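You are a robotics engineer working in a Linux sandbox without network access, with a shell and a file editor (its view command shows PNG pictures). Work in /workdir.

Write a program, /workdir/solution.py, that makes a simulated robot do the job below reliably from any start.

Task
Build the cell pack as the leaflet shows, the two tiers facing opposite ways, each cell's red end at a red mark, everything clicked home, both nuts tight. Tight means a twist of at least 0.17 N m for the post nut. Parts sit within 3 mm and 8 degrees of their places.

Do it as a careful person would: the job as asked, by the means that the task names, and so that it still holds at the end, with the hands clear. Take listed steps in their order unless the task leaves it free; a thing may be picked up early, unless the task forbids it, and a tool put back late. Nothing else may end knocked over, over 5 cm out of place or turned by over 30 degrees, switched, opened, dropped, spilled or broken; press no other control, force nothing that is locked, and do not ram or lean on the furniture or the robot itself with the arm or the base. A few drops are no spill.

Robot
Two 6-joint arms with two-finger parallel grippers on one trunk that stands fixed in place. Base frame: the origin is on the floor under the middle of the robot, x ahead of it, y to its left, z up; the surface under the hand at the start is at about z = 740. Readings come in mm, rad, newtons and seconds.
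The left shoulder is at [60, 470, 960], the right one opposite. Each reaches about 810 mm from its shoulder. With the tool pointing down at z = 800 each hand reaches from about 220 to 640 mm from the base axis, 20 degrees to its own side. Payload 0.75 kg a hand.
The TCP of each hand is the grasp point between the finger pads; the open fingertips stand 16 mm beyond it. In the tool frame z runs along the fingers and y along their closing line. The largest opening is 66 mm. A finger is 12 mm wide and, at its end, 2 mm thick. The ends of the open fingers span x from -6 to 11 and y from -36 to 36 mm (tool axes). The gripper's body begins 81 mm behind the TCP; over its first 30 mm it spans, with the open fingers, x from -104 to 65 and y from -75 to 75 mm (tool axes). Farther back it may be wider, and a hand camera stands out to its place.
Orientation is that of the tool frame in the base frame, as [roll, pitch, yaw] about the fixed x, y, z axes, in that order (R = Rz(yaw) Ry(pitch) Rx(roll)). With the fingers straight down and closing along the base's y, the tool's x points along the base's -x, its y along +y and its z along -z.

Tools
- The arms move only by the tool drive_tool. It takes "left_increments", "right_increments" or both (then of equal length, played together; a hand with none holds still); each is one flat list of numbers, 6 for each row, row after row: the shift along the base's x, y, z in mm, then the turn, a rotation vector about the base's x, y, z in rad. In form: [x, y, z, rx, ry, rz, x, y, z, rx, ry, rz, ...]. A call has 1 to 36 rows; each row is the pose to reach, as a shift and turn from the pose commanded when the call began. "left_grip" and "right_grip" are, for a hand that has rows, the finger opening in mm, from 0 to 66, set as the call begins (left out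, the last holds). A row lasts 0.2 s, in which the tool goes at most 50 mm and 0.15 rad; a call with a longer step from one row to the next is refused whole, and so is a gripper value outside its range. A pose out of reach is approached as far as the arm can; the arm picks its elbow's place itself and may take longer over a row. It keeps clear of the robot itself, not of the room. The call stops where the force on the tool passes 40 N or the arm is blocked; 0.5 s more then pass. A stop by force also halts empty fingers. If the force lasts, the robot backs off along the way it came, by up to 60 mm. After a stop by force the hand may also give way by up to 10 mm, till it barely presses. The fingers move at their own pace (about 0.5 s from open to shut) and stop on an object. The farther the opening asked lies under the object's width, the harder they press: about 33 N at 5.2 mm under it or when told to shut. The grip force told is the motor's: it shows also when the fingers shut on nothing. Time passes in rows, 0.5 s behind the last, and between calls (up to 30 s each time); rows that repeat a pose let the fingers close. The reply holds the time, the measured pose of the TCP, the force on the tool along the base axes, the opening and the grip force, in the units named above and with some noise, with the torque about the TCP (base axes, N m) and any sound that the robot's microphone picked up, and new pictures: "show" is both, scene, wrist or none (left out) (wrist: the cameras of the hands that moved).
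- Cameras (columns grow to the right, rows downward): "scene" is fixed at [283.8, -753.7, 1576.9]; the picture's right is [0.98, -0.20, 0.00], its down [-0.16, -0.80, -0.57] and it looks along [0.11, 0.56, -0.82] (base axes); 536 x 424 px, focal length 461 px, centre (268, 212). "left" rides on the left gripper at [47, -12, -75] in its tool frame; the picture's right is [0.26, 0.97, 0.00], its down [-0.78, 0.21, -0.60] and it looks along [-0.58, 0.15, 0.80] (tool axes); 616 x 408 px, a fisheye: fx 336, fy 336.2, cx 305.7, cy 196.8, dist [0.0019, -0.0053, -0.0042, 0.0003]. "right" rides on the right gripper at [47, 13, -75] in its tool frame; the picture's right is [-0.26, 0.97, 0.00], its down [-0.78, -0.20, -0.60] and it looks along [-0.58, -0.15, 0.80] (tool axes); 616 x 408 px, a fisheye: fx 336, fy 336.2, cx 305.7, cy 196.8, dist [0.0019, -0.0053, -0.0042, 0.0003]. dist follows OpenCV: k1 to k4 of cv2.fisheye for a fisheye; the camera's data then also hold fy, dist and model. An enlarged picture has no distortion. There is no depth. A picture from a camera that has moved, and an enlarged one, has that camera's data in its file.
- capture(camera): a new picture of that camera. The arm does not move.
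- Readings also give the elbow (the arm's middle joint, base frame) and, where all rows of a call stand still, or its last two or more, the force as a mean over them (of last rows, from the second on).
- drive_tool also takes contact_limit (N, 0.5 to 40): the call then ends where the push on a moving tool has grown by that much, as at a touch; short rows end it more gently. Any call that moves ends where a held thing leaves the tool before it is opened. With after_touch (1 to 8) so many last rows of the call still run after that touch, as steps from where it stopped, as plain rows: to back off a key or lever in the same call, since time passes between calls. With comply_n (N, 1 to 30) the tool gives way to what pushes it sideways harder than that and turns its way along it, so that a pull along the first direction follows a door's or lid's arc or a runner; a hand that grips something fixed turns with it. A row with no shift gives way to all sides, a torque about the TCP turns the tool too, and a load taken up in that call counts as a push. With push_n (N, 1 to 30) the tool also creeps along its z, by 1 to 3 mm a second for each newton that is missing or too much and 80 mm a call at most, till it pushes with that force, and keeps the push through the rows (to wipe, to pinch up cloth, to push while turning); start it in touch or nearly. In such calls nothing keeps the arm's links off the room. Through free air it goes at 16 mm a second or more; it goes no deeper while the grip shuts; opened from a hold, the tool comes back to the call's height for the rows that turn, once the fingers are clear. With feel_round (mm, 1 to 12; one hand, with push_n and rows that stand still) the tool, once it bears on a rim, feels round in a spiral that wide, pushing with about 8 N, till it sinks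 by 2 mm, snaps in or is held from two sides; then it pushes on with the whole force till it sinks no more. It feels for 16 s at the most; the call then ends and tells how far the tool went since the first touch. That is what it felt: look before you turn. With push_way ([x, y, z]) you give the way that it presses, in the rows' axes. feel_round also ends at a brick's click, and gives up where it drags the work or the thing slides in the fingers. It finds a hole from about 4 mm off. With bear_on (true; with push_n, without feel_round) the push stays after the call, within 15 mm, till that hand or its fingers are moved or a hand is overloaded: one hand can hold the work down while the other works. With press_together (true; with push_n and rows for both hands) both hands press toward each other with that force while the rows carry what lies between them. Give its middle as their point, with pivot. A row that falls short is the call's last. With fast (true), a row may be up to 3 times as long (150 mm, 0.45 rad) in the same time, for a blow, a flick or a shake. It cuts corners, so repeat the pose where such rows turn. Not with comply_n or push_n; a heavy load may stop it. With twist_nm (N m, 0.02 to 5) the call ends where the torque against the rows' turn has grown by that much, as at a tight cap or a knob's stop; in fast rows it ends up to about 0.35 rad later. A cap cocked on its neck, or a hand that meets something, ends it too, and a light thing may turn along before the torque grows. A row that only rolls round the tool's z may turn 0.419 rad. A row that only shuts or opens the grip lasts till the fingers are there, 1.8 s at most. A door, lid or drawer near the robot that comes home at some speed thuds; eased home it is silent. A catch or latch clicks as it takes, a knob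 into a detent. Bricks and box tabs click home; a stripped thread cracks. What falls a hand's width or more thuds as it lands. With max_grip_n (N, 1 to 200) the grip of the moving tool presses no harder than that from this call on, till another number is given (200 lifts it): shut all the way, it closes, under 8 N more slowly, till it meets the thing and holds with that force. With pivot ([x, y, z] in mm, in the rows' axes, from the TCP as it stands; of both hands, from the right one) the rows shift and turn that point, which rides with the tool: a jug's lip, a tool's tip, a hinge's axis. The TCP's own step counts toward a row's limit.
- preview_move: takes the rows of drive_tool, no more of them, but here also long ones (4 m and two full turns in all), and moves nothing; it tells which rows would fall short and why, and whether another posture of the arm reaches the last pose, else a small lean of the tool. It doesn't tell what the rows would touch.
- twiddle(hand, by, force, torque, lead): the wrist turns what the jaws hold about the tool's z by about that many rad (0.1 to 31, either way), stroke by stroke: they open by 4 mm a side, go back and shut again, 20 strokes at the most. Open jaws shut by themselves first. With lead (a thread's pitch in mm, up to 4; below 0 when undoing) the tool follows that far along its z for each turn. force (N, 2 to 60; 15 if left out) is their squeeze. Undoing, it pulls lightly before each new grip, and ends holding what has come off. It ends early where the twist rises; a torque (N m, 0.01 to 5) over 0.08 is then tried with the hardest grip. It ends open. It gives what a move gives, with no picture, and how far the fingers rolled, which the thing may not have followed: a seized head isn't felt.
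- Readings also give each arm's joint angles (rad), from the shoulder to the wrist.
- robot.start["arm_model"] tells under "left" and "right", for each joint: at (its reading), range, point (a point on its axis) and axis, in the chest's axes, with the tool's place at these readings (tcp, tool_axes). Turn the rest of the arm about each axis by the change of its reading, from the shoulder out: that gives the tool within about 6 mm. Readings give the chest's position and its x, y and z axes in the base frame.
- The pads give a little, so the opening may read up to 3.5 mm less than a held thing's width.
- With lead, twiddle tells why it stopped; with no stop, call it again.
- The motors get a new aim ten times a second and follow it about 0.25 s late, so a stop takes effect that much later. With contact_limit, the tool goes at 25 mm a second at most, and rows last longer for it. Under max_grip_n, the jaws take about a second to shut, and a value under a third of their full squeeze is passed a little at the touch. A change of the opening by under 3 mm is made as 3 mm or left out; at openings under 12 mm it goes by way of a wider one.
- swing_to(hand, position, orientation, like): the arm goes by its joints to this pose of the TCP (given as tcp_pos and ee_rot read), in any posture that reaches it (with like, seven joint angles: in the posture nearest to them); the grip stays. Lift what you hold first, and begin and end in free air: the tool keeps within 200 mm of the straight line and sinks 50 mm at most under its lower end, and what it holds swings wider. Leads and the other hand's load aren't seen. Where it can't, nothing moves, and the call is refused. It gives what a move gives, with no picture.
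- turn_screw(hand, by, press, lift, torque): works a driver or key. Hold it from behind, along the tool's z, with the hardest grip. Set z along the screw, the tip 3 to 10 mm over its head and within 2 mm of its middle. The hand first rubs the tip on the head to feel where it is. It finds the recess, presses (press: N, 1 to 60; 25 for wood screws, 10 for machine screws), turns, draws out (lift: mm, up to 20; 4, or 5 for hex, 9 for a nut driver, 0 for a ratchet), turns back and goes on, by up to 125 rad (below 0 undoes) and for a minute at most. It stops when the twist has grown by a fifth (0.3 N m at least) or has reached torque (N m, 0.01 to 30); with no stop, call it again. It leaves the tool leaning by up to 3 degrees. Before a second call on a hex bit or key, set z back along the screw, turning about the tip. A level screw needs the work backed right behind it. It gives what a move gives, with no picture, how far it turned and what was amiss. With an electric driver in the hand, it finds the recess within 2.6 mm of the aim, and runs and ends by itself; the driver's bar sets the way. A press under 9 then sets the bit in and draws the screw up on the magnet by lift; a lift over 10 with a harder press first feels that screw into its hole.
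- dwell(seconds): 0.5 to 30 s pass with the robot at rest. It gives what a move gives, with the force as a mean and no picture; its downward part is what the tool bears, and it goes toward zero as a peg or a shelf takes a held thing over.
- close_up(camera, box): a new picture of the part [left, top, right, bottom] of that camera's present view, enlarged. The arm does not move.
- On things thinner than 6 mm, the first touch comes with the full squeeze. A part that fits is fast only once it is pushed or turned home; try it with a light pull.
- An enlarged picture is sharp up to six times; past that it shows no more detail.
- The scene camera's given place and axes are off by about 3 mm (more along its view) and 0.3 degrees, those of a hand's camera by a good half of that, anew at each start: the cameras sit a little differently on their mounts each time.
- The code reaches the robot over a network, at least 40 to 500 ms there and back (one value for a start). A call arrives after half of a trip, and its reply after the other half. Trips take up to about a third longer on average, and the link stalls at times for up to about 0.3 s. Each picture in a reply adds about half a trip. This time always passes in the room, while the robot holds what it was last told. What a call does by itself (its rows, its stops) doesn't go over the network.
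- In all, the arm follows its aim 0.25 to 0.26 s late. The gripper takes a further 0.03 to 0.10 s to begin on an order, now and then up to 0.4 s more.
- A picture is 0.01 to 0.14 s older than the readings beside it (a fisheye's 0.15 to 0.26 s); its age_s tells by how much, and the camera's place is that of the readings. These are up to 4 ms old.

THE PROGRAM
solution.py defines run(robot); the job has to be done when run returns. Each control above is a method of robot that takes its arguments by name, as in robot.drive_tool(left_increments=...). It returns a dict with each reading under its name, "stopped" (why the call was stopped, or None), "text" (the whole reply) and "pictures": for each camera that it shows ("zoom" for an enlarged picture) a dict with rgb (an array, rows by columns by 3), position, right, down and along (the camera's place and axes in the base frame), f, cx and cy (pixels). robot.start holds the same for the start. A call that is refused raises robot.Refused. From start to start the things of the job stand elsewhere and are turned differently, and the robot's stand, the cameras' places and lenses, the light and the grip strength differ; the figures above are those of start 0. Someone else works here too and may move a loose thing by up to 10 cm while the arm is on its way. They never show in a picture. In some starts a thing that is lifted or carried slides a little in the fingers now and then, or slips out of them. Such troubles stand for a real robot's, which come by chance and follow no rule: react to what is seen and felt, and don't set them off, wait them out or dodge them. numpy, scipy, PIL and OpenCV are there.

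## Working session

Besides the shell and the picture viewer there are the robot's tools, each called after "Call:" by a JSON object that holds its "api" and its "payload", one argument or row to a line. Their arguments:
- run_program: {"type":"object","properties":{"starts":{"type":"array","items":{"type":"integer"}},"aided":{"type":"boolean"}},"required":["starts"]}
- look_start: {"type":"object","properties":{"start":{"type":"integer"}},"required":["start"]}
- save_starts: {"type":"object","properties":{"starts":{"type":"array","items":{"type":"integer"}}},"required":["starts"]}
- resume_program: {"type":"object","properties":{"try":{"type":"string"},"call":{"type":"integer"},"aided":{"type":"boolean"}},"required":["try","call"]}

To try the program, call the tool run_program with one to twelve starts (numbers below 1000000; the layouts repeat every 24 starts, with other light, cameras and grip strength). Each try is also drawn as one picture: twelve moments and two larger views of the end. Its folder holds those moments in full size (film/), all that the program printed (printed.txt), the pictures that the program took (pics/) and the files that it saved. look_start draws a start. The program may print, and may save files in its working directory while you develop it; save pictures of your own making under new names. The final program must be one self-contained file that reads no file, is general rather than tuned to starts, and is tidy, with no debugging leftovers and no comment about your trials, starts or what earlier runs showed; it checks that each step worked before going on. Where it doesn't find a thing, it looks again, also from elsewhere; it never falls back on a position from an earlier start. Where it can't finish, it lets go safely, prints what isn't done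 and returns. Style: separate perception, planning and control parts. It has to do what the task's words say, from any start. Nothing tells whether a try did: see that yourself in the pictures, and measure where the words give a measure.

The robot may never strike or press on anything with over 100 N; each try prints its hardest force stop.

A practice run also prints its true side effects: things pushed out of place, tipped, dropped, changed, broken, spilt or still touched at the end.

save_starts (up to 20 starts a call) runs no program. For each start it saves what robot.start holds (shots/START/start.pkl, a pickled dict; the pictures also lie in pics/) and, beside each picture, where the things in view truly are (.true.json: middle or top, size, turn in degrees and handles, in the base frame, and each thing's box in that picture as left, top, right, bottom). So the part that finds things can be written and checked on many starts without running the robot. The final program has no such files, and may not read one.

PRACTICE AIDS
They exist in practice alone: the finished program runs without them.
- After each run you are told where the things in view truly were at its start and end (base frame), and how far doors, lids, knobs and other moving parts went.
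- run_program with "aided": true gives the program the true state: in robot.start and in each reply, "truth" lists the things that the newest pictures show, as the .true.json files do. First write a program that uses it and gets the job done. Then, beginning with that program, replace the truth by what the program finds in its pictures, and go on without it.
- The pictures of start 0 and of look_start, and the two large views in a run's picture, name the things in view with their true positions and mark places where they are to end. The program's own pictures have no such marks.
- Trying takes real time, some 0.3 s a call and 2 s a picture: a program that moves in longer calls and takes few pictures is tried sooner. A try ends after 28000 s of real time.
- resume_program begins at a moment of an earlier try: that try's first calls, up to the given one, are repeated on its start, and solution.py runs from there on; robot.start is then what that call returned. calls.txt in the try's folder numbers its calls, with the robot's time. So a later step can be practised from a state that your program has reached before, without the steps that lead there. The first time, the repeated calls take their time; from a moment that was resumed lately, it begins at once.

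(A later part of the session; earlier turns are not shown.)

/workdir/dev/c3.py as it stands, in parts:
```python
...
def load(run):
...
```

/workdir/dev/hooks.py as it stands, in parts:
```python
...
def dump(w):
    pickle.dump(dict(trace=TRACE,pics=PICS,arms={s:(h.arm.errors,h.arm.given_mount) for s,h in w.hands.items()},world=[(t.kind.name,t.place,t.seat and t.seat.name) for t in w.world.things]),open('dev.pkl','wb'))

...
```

View /workdir/v/ends_wrist.png

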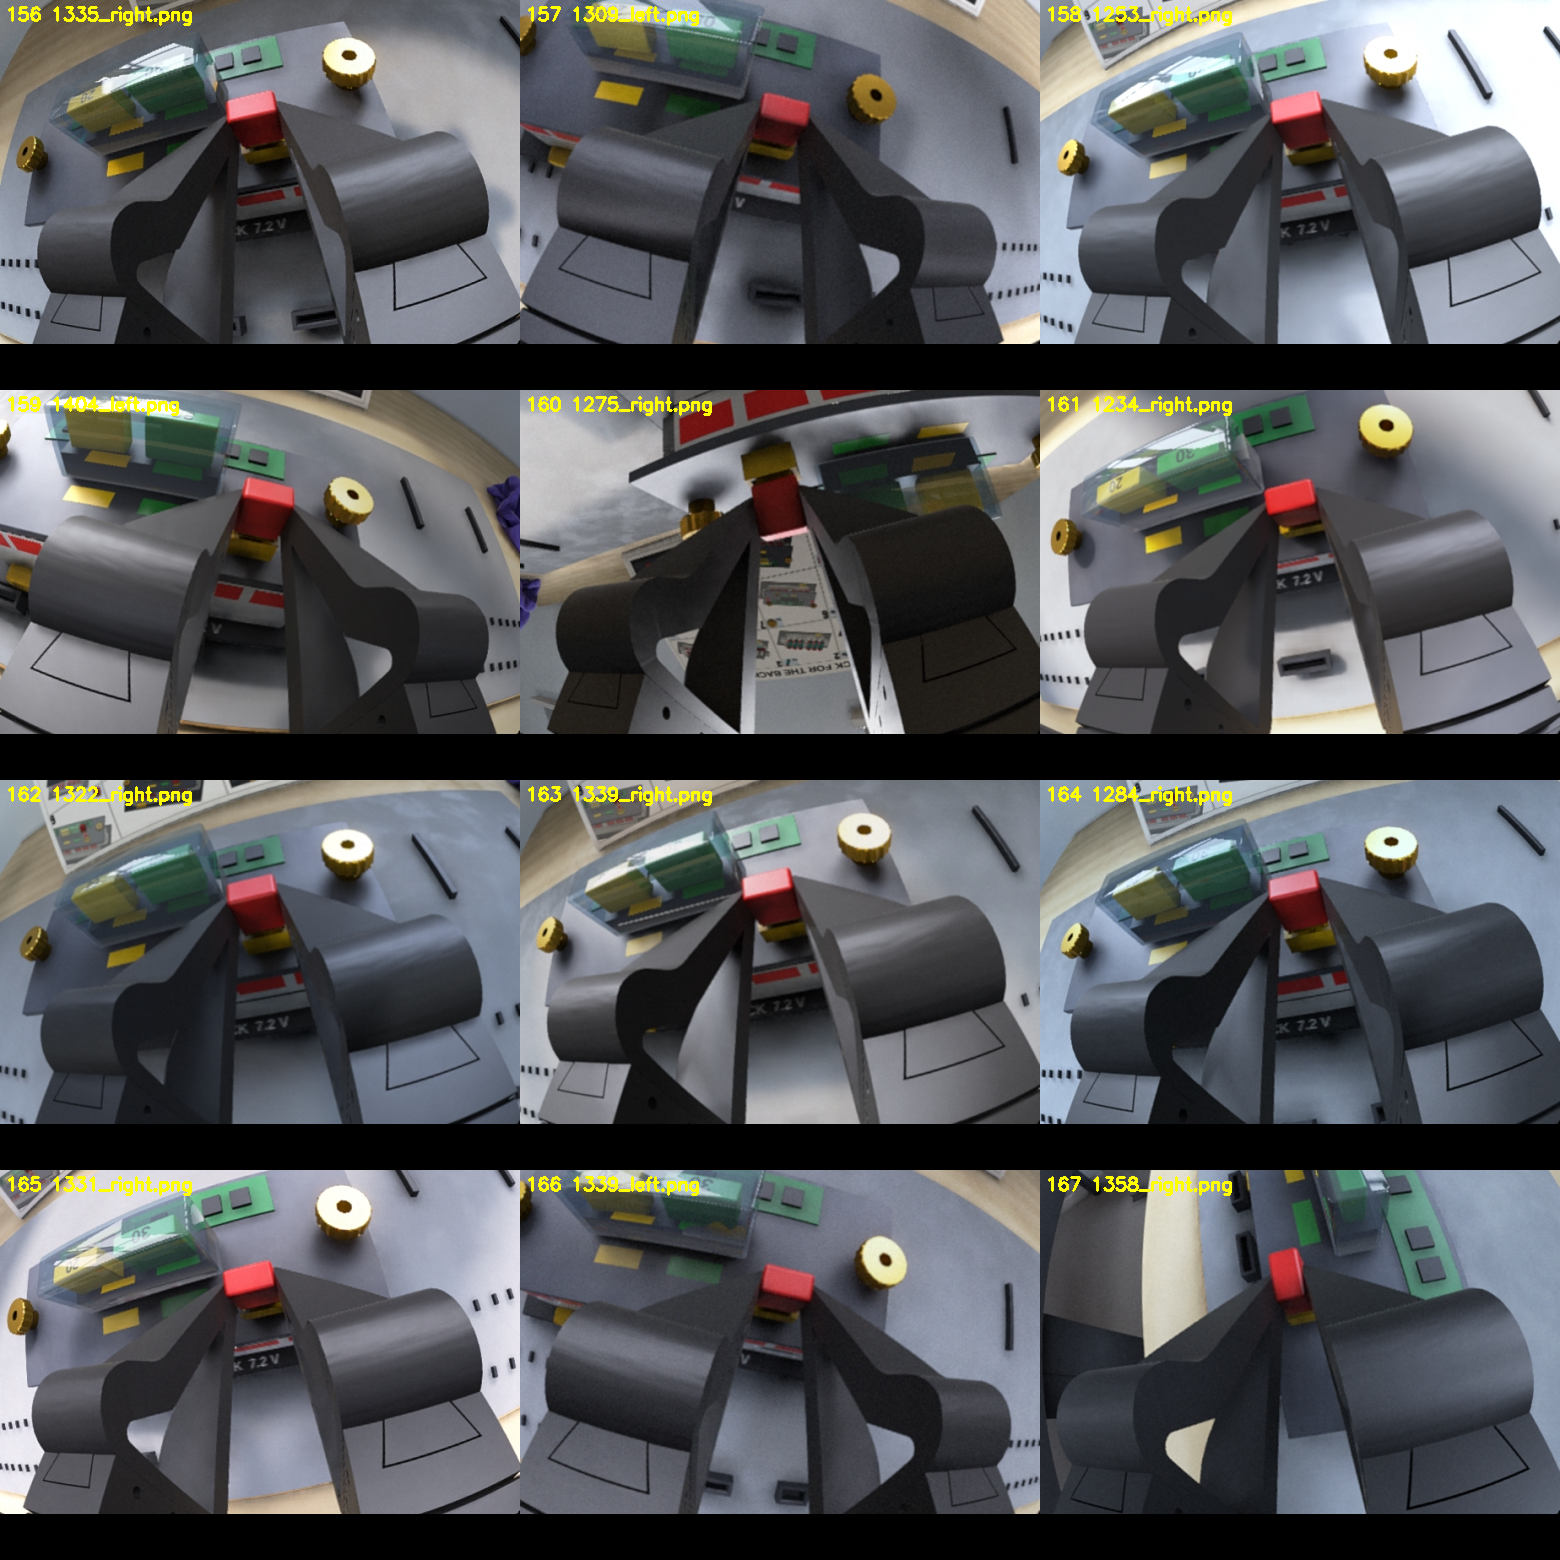

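View /workdir/v/ends_zoom.png

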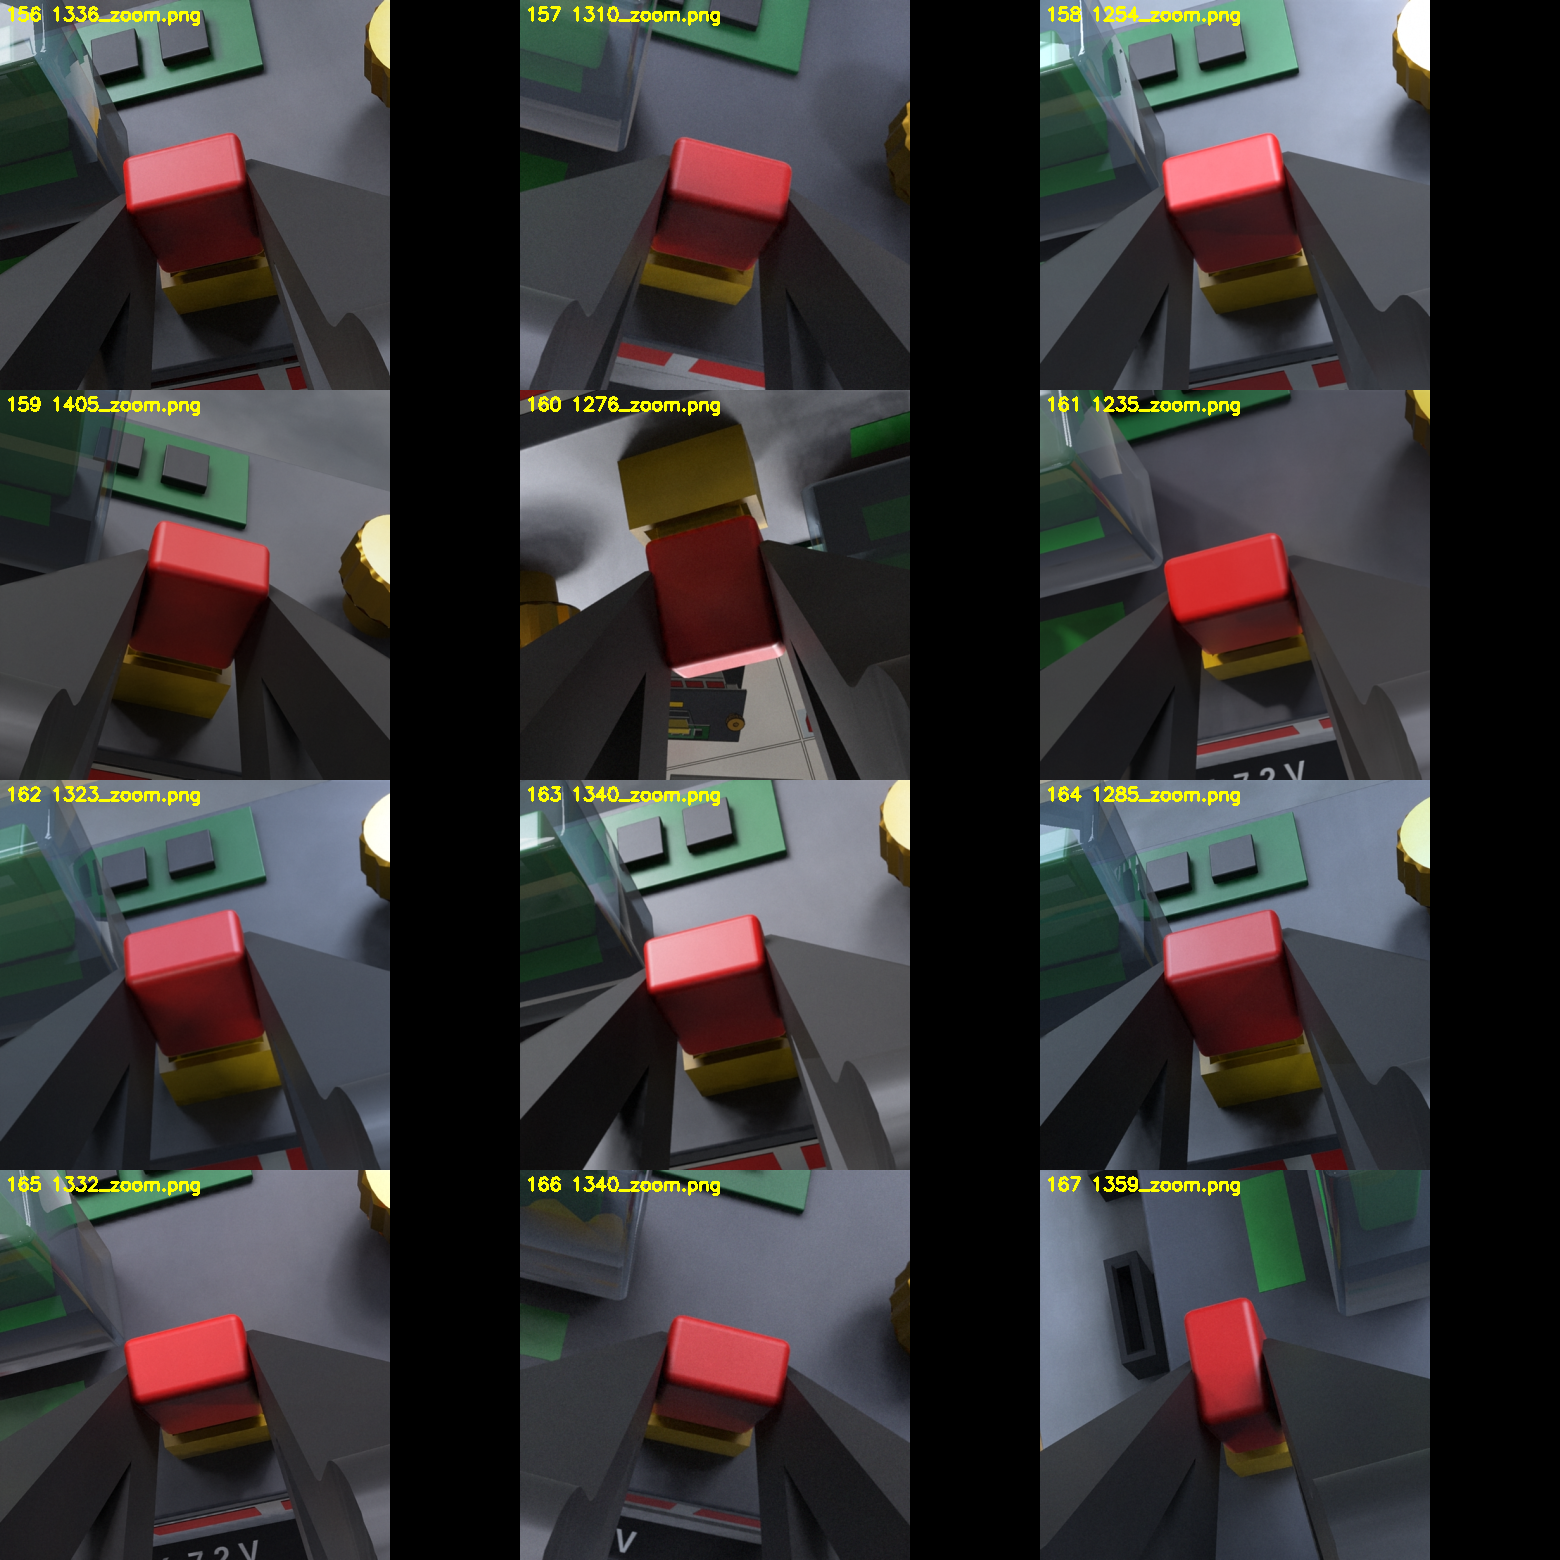

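```bash
cd /workdir && cat runs/063_start163/pics/1339_right.json; echo; cat > /tmp/tiers.py <<'E'
import glob, os, json, cv2, numpy as np
base = {156:(509,3),157:(508,9),158:(479,9),159:(462,5),160:(514,6),161:(452,1),162:(469,0),163:(486,-8),164:(464,-3),165:(455,8),166:(481,5),167:(469,4)}
def proj(c, P):
    d = P - np.array(c['position']); x, y, z = d @ c['right'], d @ c['down'], d @ c['along']
    r = np.hypot(x, y); th = np.arctan2(r, z)
    return np.stack([c['cx'] + c['f'] * th * x / r, c['cy'] + c['f'] * th * y / r], 1)
res = {}
for s, (bx, by) in base.items():
    fs = sorted(glob.glob(f'runs/063_start{s}/pics/*t.png'), key=lambda f: int(os.path.basename(f).split('_')[0]))
    rows = []
    for f in fs:
        c = json.load(open(f[:-4] + '.json'))
        if np.hypot(c['position'][0] - bx, c['position'][1] - by) > 330: continue
        q = proj(c, np.array([[bx + a, by + b, 785] for a, b in [(-45,-105),(-45,0),(-45,105),(45,105),(45,0),(45,-105)]], float))
        m = np.zeros((408, 616), np.uint8); cv2.fillPoly(m, [q.astype(np.int32)], 1)
        hsv = cv2.cvtColor(cv2.imread(f), cv2.COLOR_BGR2HSV)
        teal = ((hsv[..., 0] > 80) & (hsv[..., 0] < 100) & (hsv[..., 1] > 110) & (hsv[..., 2] > 50) & (m > 0)).astype(np.uint8)
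        teal = cv2.morphologyEx(teal, cv2.MORPH_OPEN, np.ones((3, 3)))
        n, _, st, _ = cv2.connectedComponentsWithStats(teal)
        rows.append((int(os.path.basename(f).split('_')[0]), int((st[1:, 4] > 120).sum()), round(float(teal.sum()) / max(m.sum(), 1), 2), f))
    res[s] = rows
    print(s, ' '.join(f'{i}:{n}' for i, n, a, f in rows if n >= 5))
json.dump(res, open('/tmp/tiers.json', 'w'))
E
python3 /tmp/tiers.py
```

```text
{"position": [407.3, -85.2, 911.0], "right": [-0.1768, -0.9565, -0.2324], "down": [-0.8931, 0.2552, -0.3706], "along": [0.4137, 0.1421, -0.8993], "f": 336.0, "cx": 305.7, "cy": 196.8, "fy": 336.2, "dist": [0.0019, -0.0053, -0.0042, 0.0003], "model": "fisheye", "age_s": 0.215}
156 417:5 419:5 434:5 457:5 459:5 469:7 681:5 683:5 692:5 717:5 719:5 730:6 746:5
157 446:5 448:5 457:5 479:6 481:6 493:6 689:5 691:5 700:5 723:5 725:5 726:5 737:6
158 431:5 433:5 447:5 470:5 471:5 473:5 484:7 676:5 677:5 679:5 689:5 712:5 713:5 715:5 725:6
159 461:5 463:5 473:5 499:6 501:6 772:5 780:5 822:5 824:5 847:5
160 375:6 434:6 436:6 449:5 473:5 475:5 486:6 675:5 677:5 687:5 713:5 715:5 725:6 738:5
161 398:5 400:5 410:5 435:6 437:6 447:6 639:5 641:5 672:6 674:6 693:5
162 408:5 410:5 423:5 448:5 450:5 459:7 654:5 656:5 667:5 690:5 692:5 702:6 717:5
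163 440:8 468:6 470:5 479:6 504:5 506:5 515:7 671:5 673:5 700:6 702:8 712:11 739:5 741:5 750:6 763:5
164 355:5 389:6 391:6 403:7 428:5 430:5 440:7 644:5 646:5 655:5 683:5 685:5 695:6 706:5 707:5
165 477:5 479:5 493:5 517:6 519:6 541:5 557:6 560:6 563:5 564:5 755:5 757:5 768:5 779:6 789:5 791:5 809:5
166 389:5 444:5 446:5 456:5 479:5 481:5 494:7 696:10 698:9 731:5 733:5 743:6
167 400:5 402:5 414:5 440:5 442:5 453:7 664:5 666:5 676:5 702:8 704:8 715:12 728:5
```

```bash
cd /workdir && cat > /tmp/tiers2.py <<'E'
import glob, cv2, numpy as np
pick = {156:(469,730),157:(493,737),158:(484,725),159:(501,847),160:(486,725),161:(447,693),162:(459,702),163:(515,750),164:(440,695),165:(564,809),166:(494,743),167:(453,715)}
tiles = []
for s, pair in pick.items():
    for i in pair:
        f = glob.glob(f'runs/063_start{s}/pics/{i}_*t.png')[0]
        im = cv2.resize(cv2.imread(f), (450, 298), interpolation=cv2.INTER_AREA)
        cv2.putText(im, f'{s} {i}', (5, 20), 0, 0.6, (0, 255, 255), 2); tiles.append(im)
cv2.imwrite('v/tiers.png', np.vstack([np.hstack(tiles[i:i + 4]) for i in range(0, 24, 4)]))
E
python3 /tmp/tiers2.py
```

```text
(no output)
```

View /workdir/v/tiers.png

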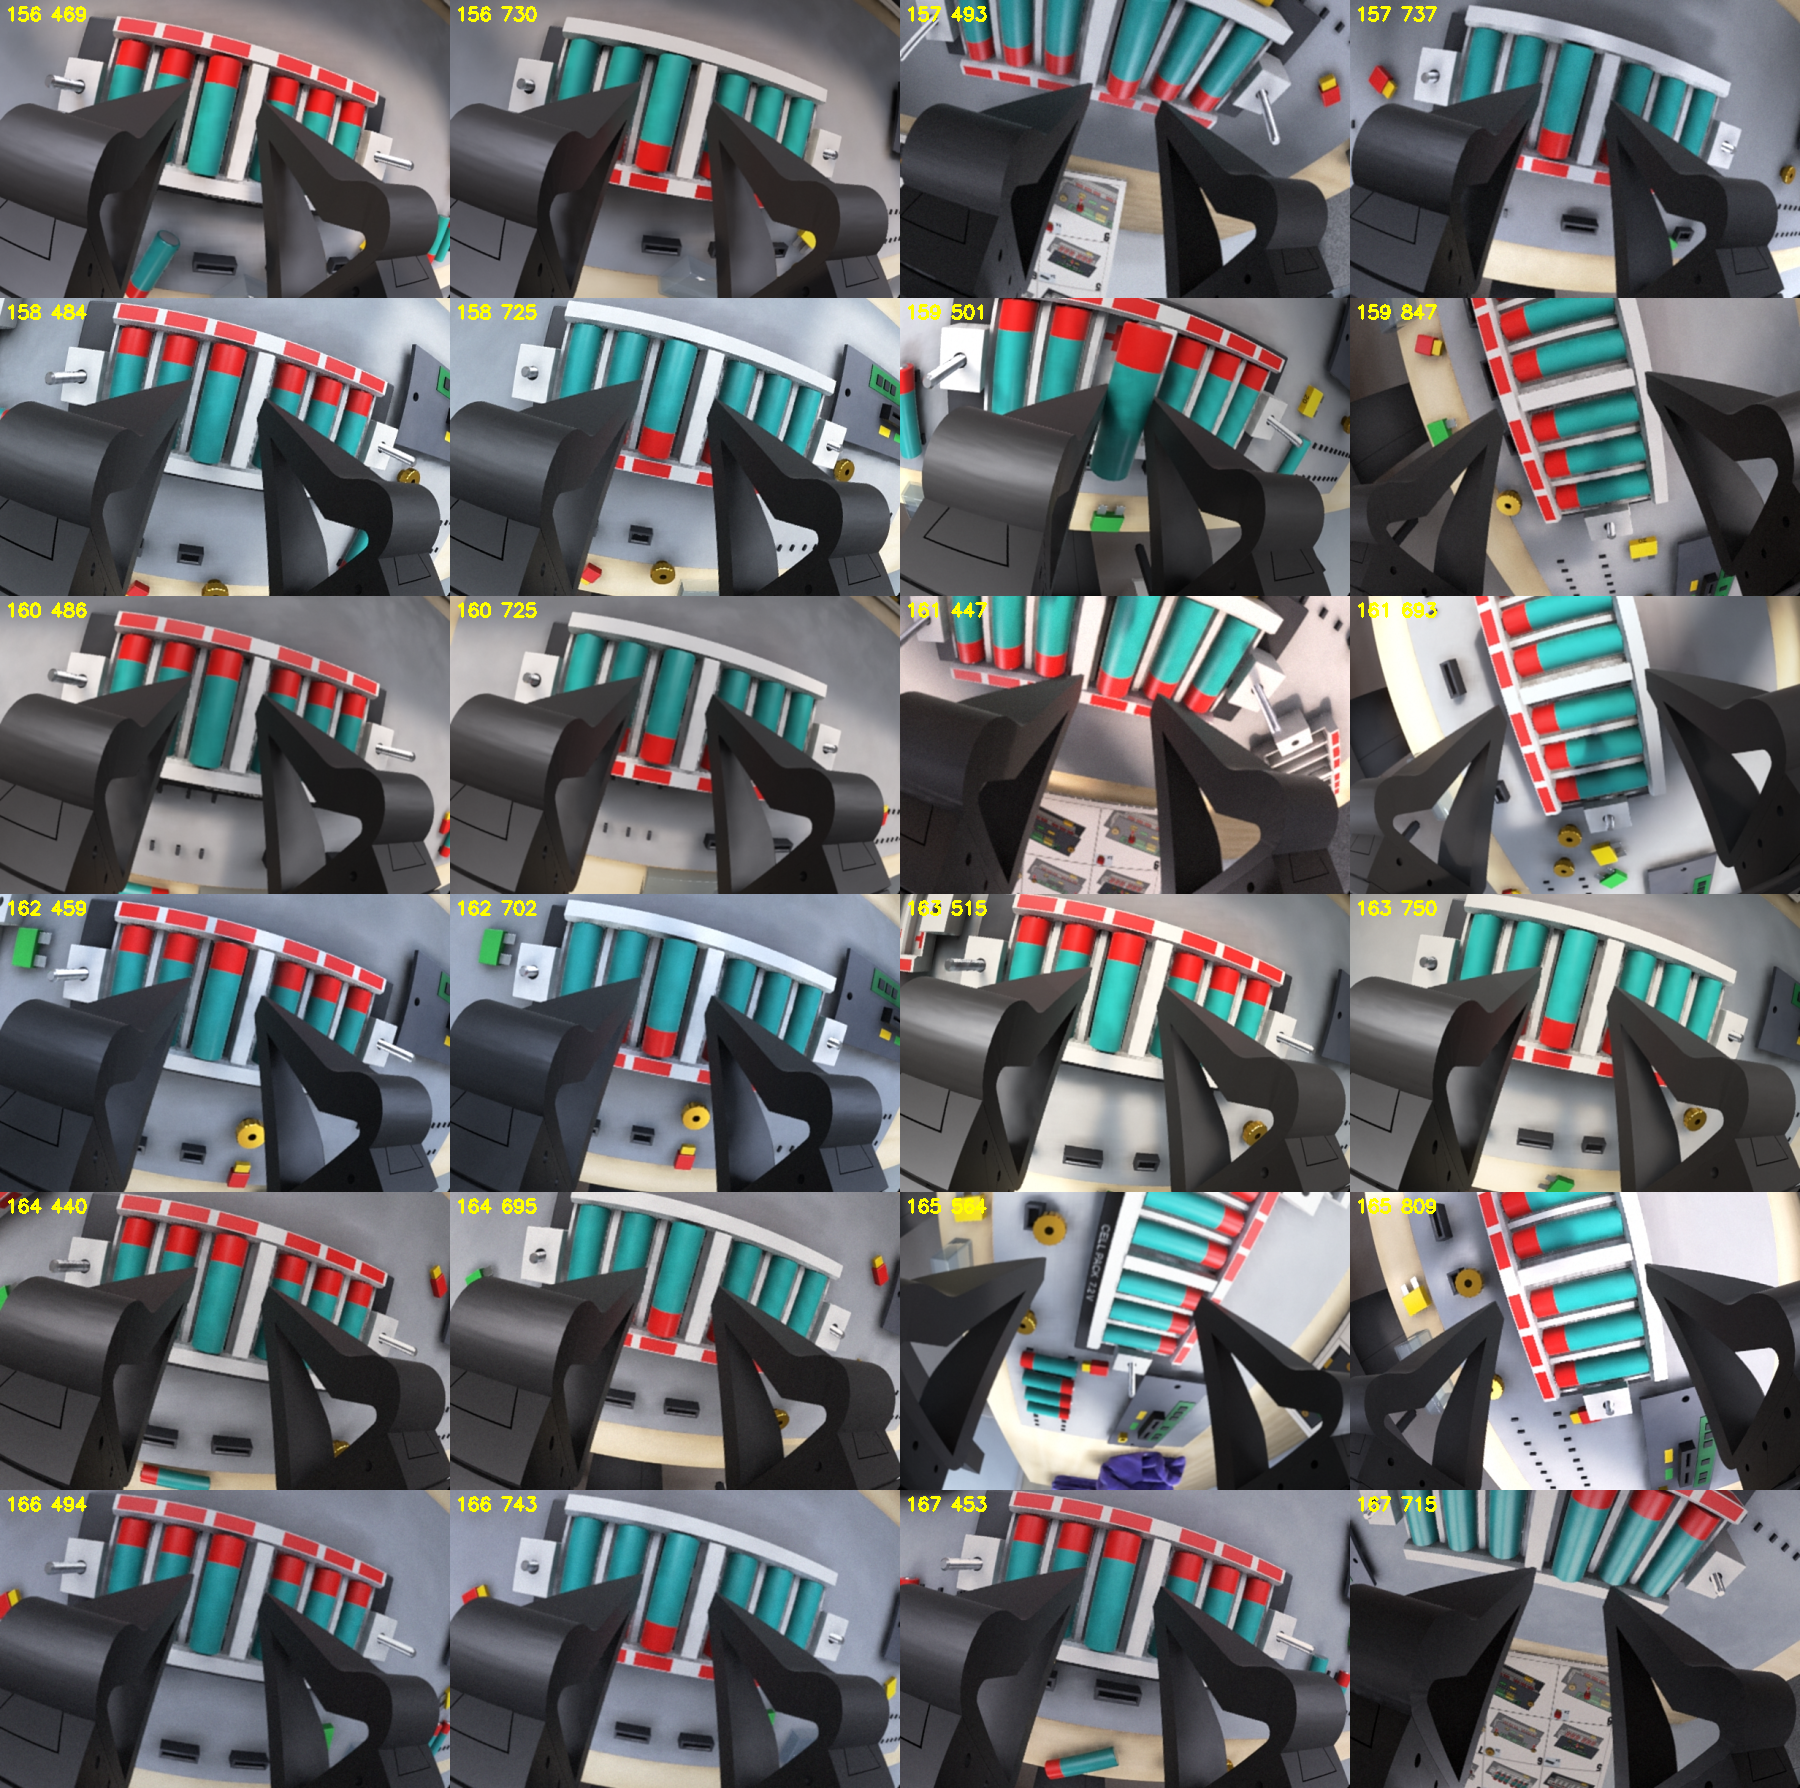

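```bash
cd /workdir && cmp solution.py runs/063_start167/solution.py && echo same-as-tried; grep -n -i "tight\|twist" solution.py | cut -c1-170; echo ---; grep -n -i -E "truth|pickle|imwrite|imread|np\.save|debug|trial|start [0-9]|TODO|time\.sleep" solution.py; echo ---; grep -n "print(" solution.py; sed -n 1,9p solution.py
```

```text
same-as-tried
5:its seat and made fast there: heard to click or seen to sit, and for a nut felt to be tight.
772:        twisted = fore @ turns(2, q[..., 3])
773:        tool = twisted @ turns(1, q[..., 4]) @ turns(2, q[..., 5])
779:                np.stack([swivel[..., 2], swivel[..., 1], swivel[..., 1], fore[..., 2], twisted[..., 1], tool[..., 2]], -2))
927:    TIGHT, AMPLE, TRAVEL = ((1, 0.2), (3, 1), (11, 4)), ((4, 0.2), (7, 5), (20, 12)), ((14, 14), (16, 14), (24, 14))
1519:            lift = np.maximum(-relief.room(tools[some], clouds, Relief.TIGHT), 0)
1666:    free = relief.room(raised(tools, 1), hand_cloud(gap, gap)[1:], Relief.TIGHT[1:]) >= 0
1937:    def twist(self):
1983:ROLL_END, TIGHT, TWIST_AIM, NUT_GAP = 2.8, 0.17, 0.26, 38.0
2544:        """Make a part that is in its seat fast there: clicked home, lying flat, or screwed tight."""
2547:            self.tighten(hand, thing, self.run_down(hand, thing))
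2592:            if not hand.roll(ROLL_END, 0.3 if height > 2.2 else 0.165, twist_nm=0.09):
2593:                idle.append(hand.twist)
2598:    def tighten(self, hand, nut, idle):
2599:        """Turn a nut on in small steps with the hardest grip, till the twist is well over what is asked. Returns that twist."""
2603:            twists = [0.0]
2604:            while len(twists) < 20 and best < TWIST_AIM:
2605:                hand.roll(hand.aim[5] + (0.04 if twists[-1] > 0.1 else 0.08), 0.05)
2606:                twists.append(hand.twist - idle)
2607:                best = max(best, min(twists[-2:]))
2609:            if best > TIGHT + 0.03:
2611:        raise Failed('the nut does not get tight')
2745:        """Recover from a trouble, and draw the pack back if it has got out of reach before its nuts are tight."""
---
---
2656:                print(f'Trouble: {trouble}.')
2813:        print('Not done: ' + ', '.join(seat.name for seat in to_do) if to_do else 'The pack is built.')
2815:            print('Not done: taking the hands away')
"""Builds the cell pack as its leaflet shows.

The hand cameras find the parts by fitting models of them to the pictures, and the large parts serve to calibrate the arms.
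The base is slid to where both hands reach it from above. Each part is then fetched, measured in the fingers, put into
its seat and made fast there: heard to click or seen to sit, and for a nut felt to be tight.

Sections: geometry, the parts, perception, the robot, the room, planning, control, skills, the job.
"""
```

```bash
cd /workdir && awk '/    def tighten/,/    def [a-su-z]/' solution.py | head -90; grep -h -i "twist\|torque" runs/062_start14[4-6]/log.txt | tail -12 | cut -c1-200
```

```text
    def tighten(self, hand, nut, idle):
        """Turn a nut on in small steps with the hardest grip, till the twist is well over what is asked. Returns that twist."""
        best = 0.0
        for _ in range(3):
            self.regrip_nut(hand, nut, -1.0, 200.0)
            twists = [0.0]
            while len(twists) < 20 and best < TWIST_AIM:
                hand.roll(hand.aim[5] + (0.04 if twists[-1] > 0.1 else 0.08), 0.05)
                twists.append(hand.twist - idle)
                best = max(best, min(twists[-2:]))
            hand.roll(hand.q[5], 0.05)
            if best > TIGHT + 0.03:
                return best
        raise Failed('the nut does not get tight')


# =====================================================================================
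# The job
# =====================================================================================

FRONT_STRIP, WHOLE_DEPTH = 220, 380


class Job:
    """Builds the pack step by step, in the leaflet's order."""

    def __init__(self, robot):
        self.worker = Worker(robot)
        self.world, self.arms = self.worker.world, self.worker.arms

    def take(self, choose):
        """Get hold of the part and by the plan that `choose` gives, choosing anew if a close look spoils the plan. Returns the hand."""
        for _ in range(5):
            thing, plan = choose()
            if (plan is None or thing.eluded) and thing.kind not in LARGE and self.worker.shove(thing):
                continue
            if plan is None:
                self.worker.clarify(thing)
                continue
            if plan.seat and thing.kind in LARGE:
                self.worker.rehearse(plan)
            tool = self.worker.approach(thing, plan)
            if tool is not None:
                hand = self.worker.hands[plan.arm.side]
                self.worker.grasp(hand, thing, plan, tool)
                return hand
        raise Failed(f'no hand can get at the {thing.kind.name}')

    @staticmethod
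    def persist(step, mend, tries):
 1664 c872 STOPPED drive_tool stopped in row 11 (left hand): the torque grew by the amount asked; the commanded pose is now the measured one
 1687 c890   twist 0.28 idle 0.07
 1892 c1001 STOPPED drive_tool stopped in row 25 (right hand): the torque grew by the amount asked; the commanded pose is now the measured on
 1918 c1023   twist 0.31 idle 0.04
 1488 c874 STOPPED drive_tool stopped in row 22 (left hand): the torque grew by the amount asked; the commanded pose is now the measured one
 1504 c890   twist 0.29 idle 0.04
 1676 c995 STOPPED drive_tool stopped in row 23 (right hand): the torque grew by the amount asked; the commanded pose is now the measured on
 1693 c1012   twist 0.29 idle 0.04
 1475 c884 STOPPED drive_tool stopped in row 25 (left hand): the torque grew by the amount asked; the commanded pose is now the measured one
 1492 c903   twist 0.27 idle 0.05
 1658 c1015 STOPPED drive_tool stopped in row 23 (right hand): the torque grew by the amount asked; the commanded pose is now the measured on
 1676 c1034   twist 0.28 idle 0.04
```

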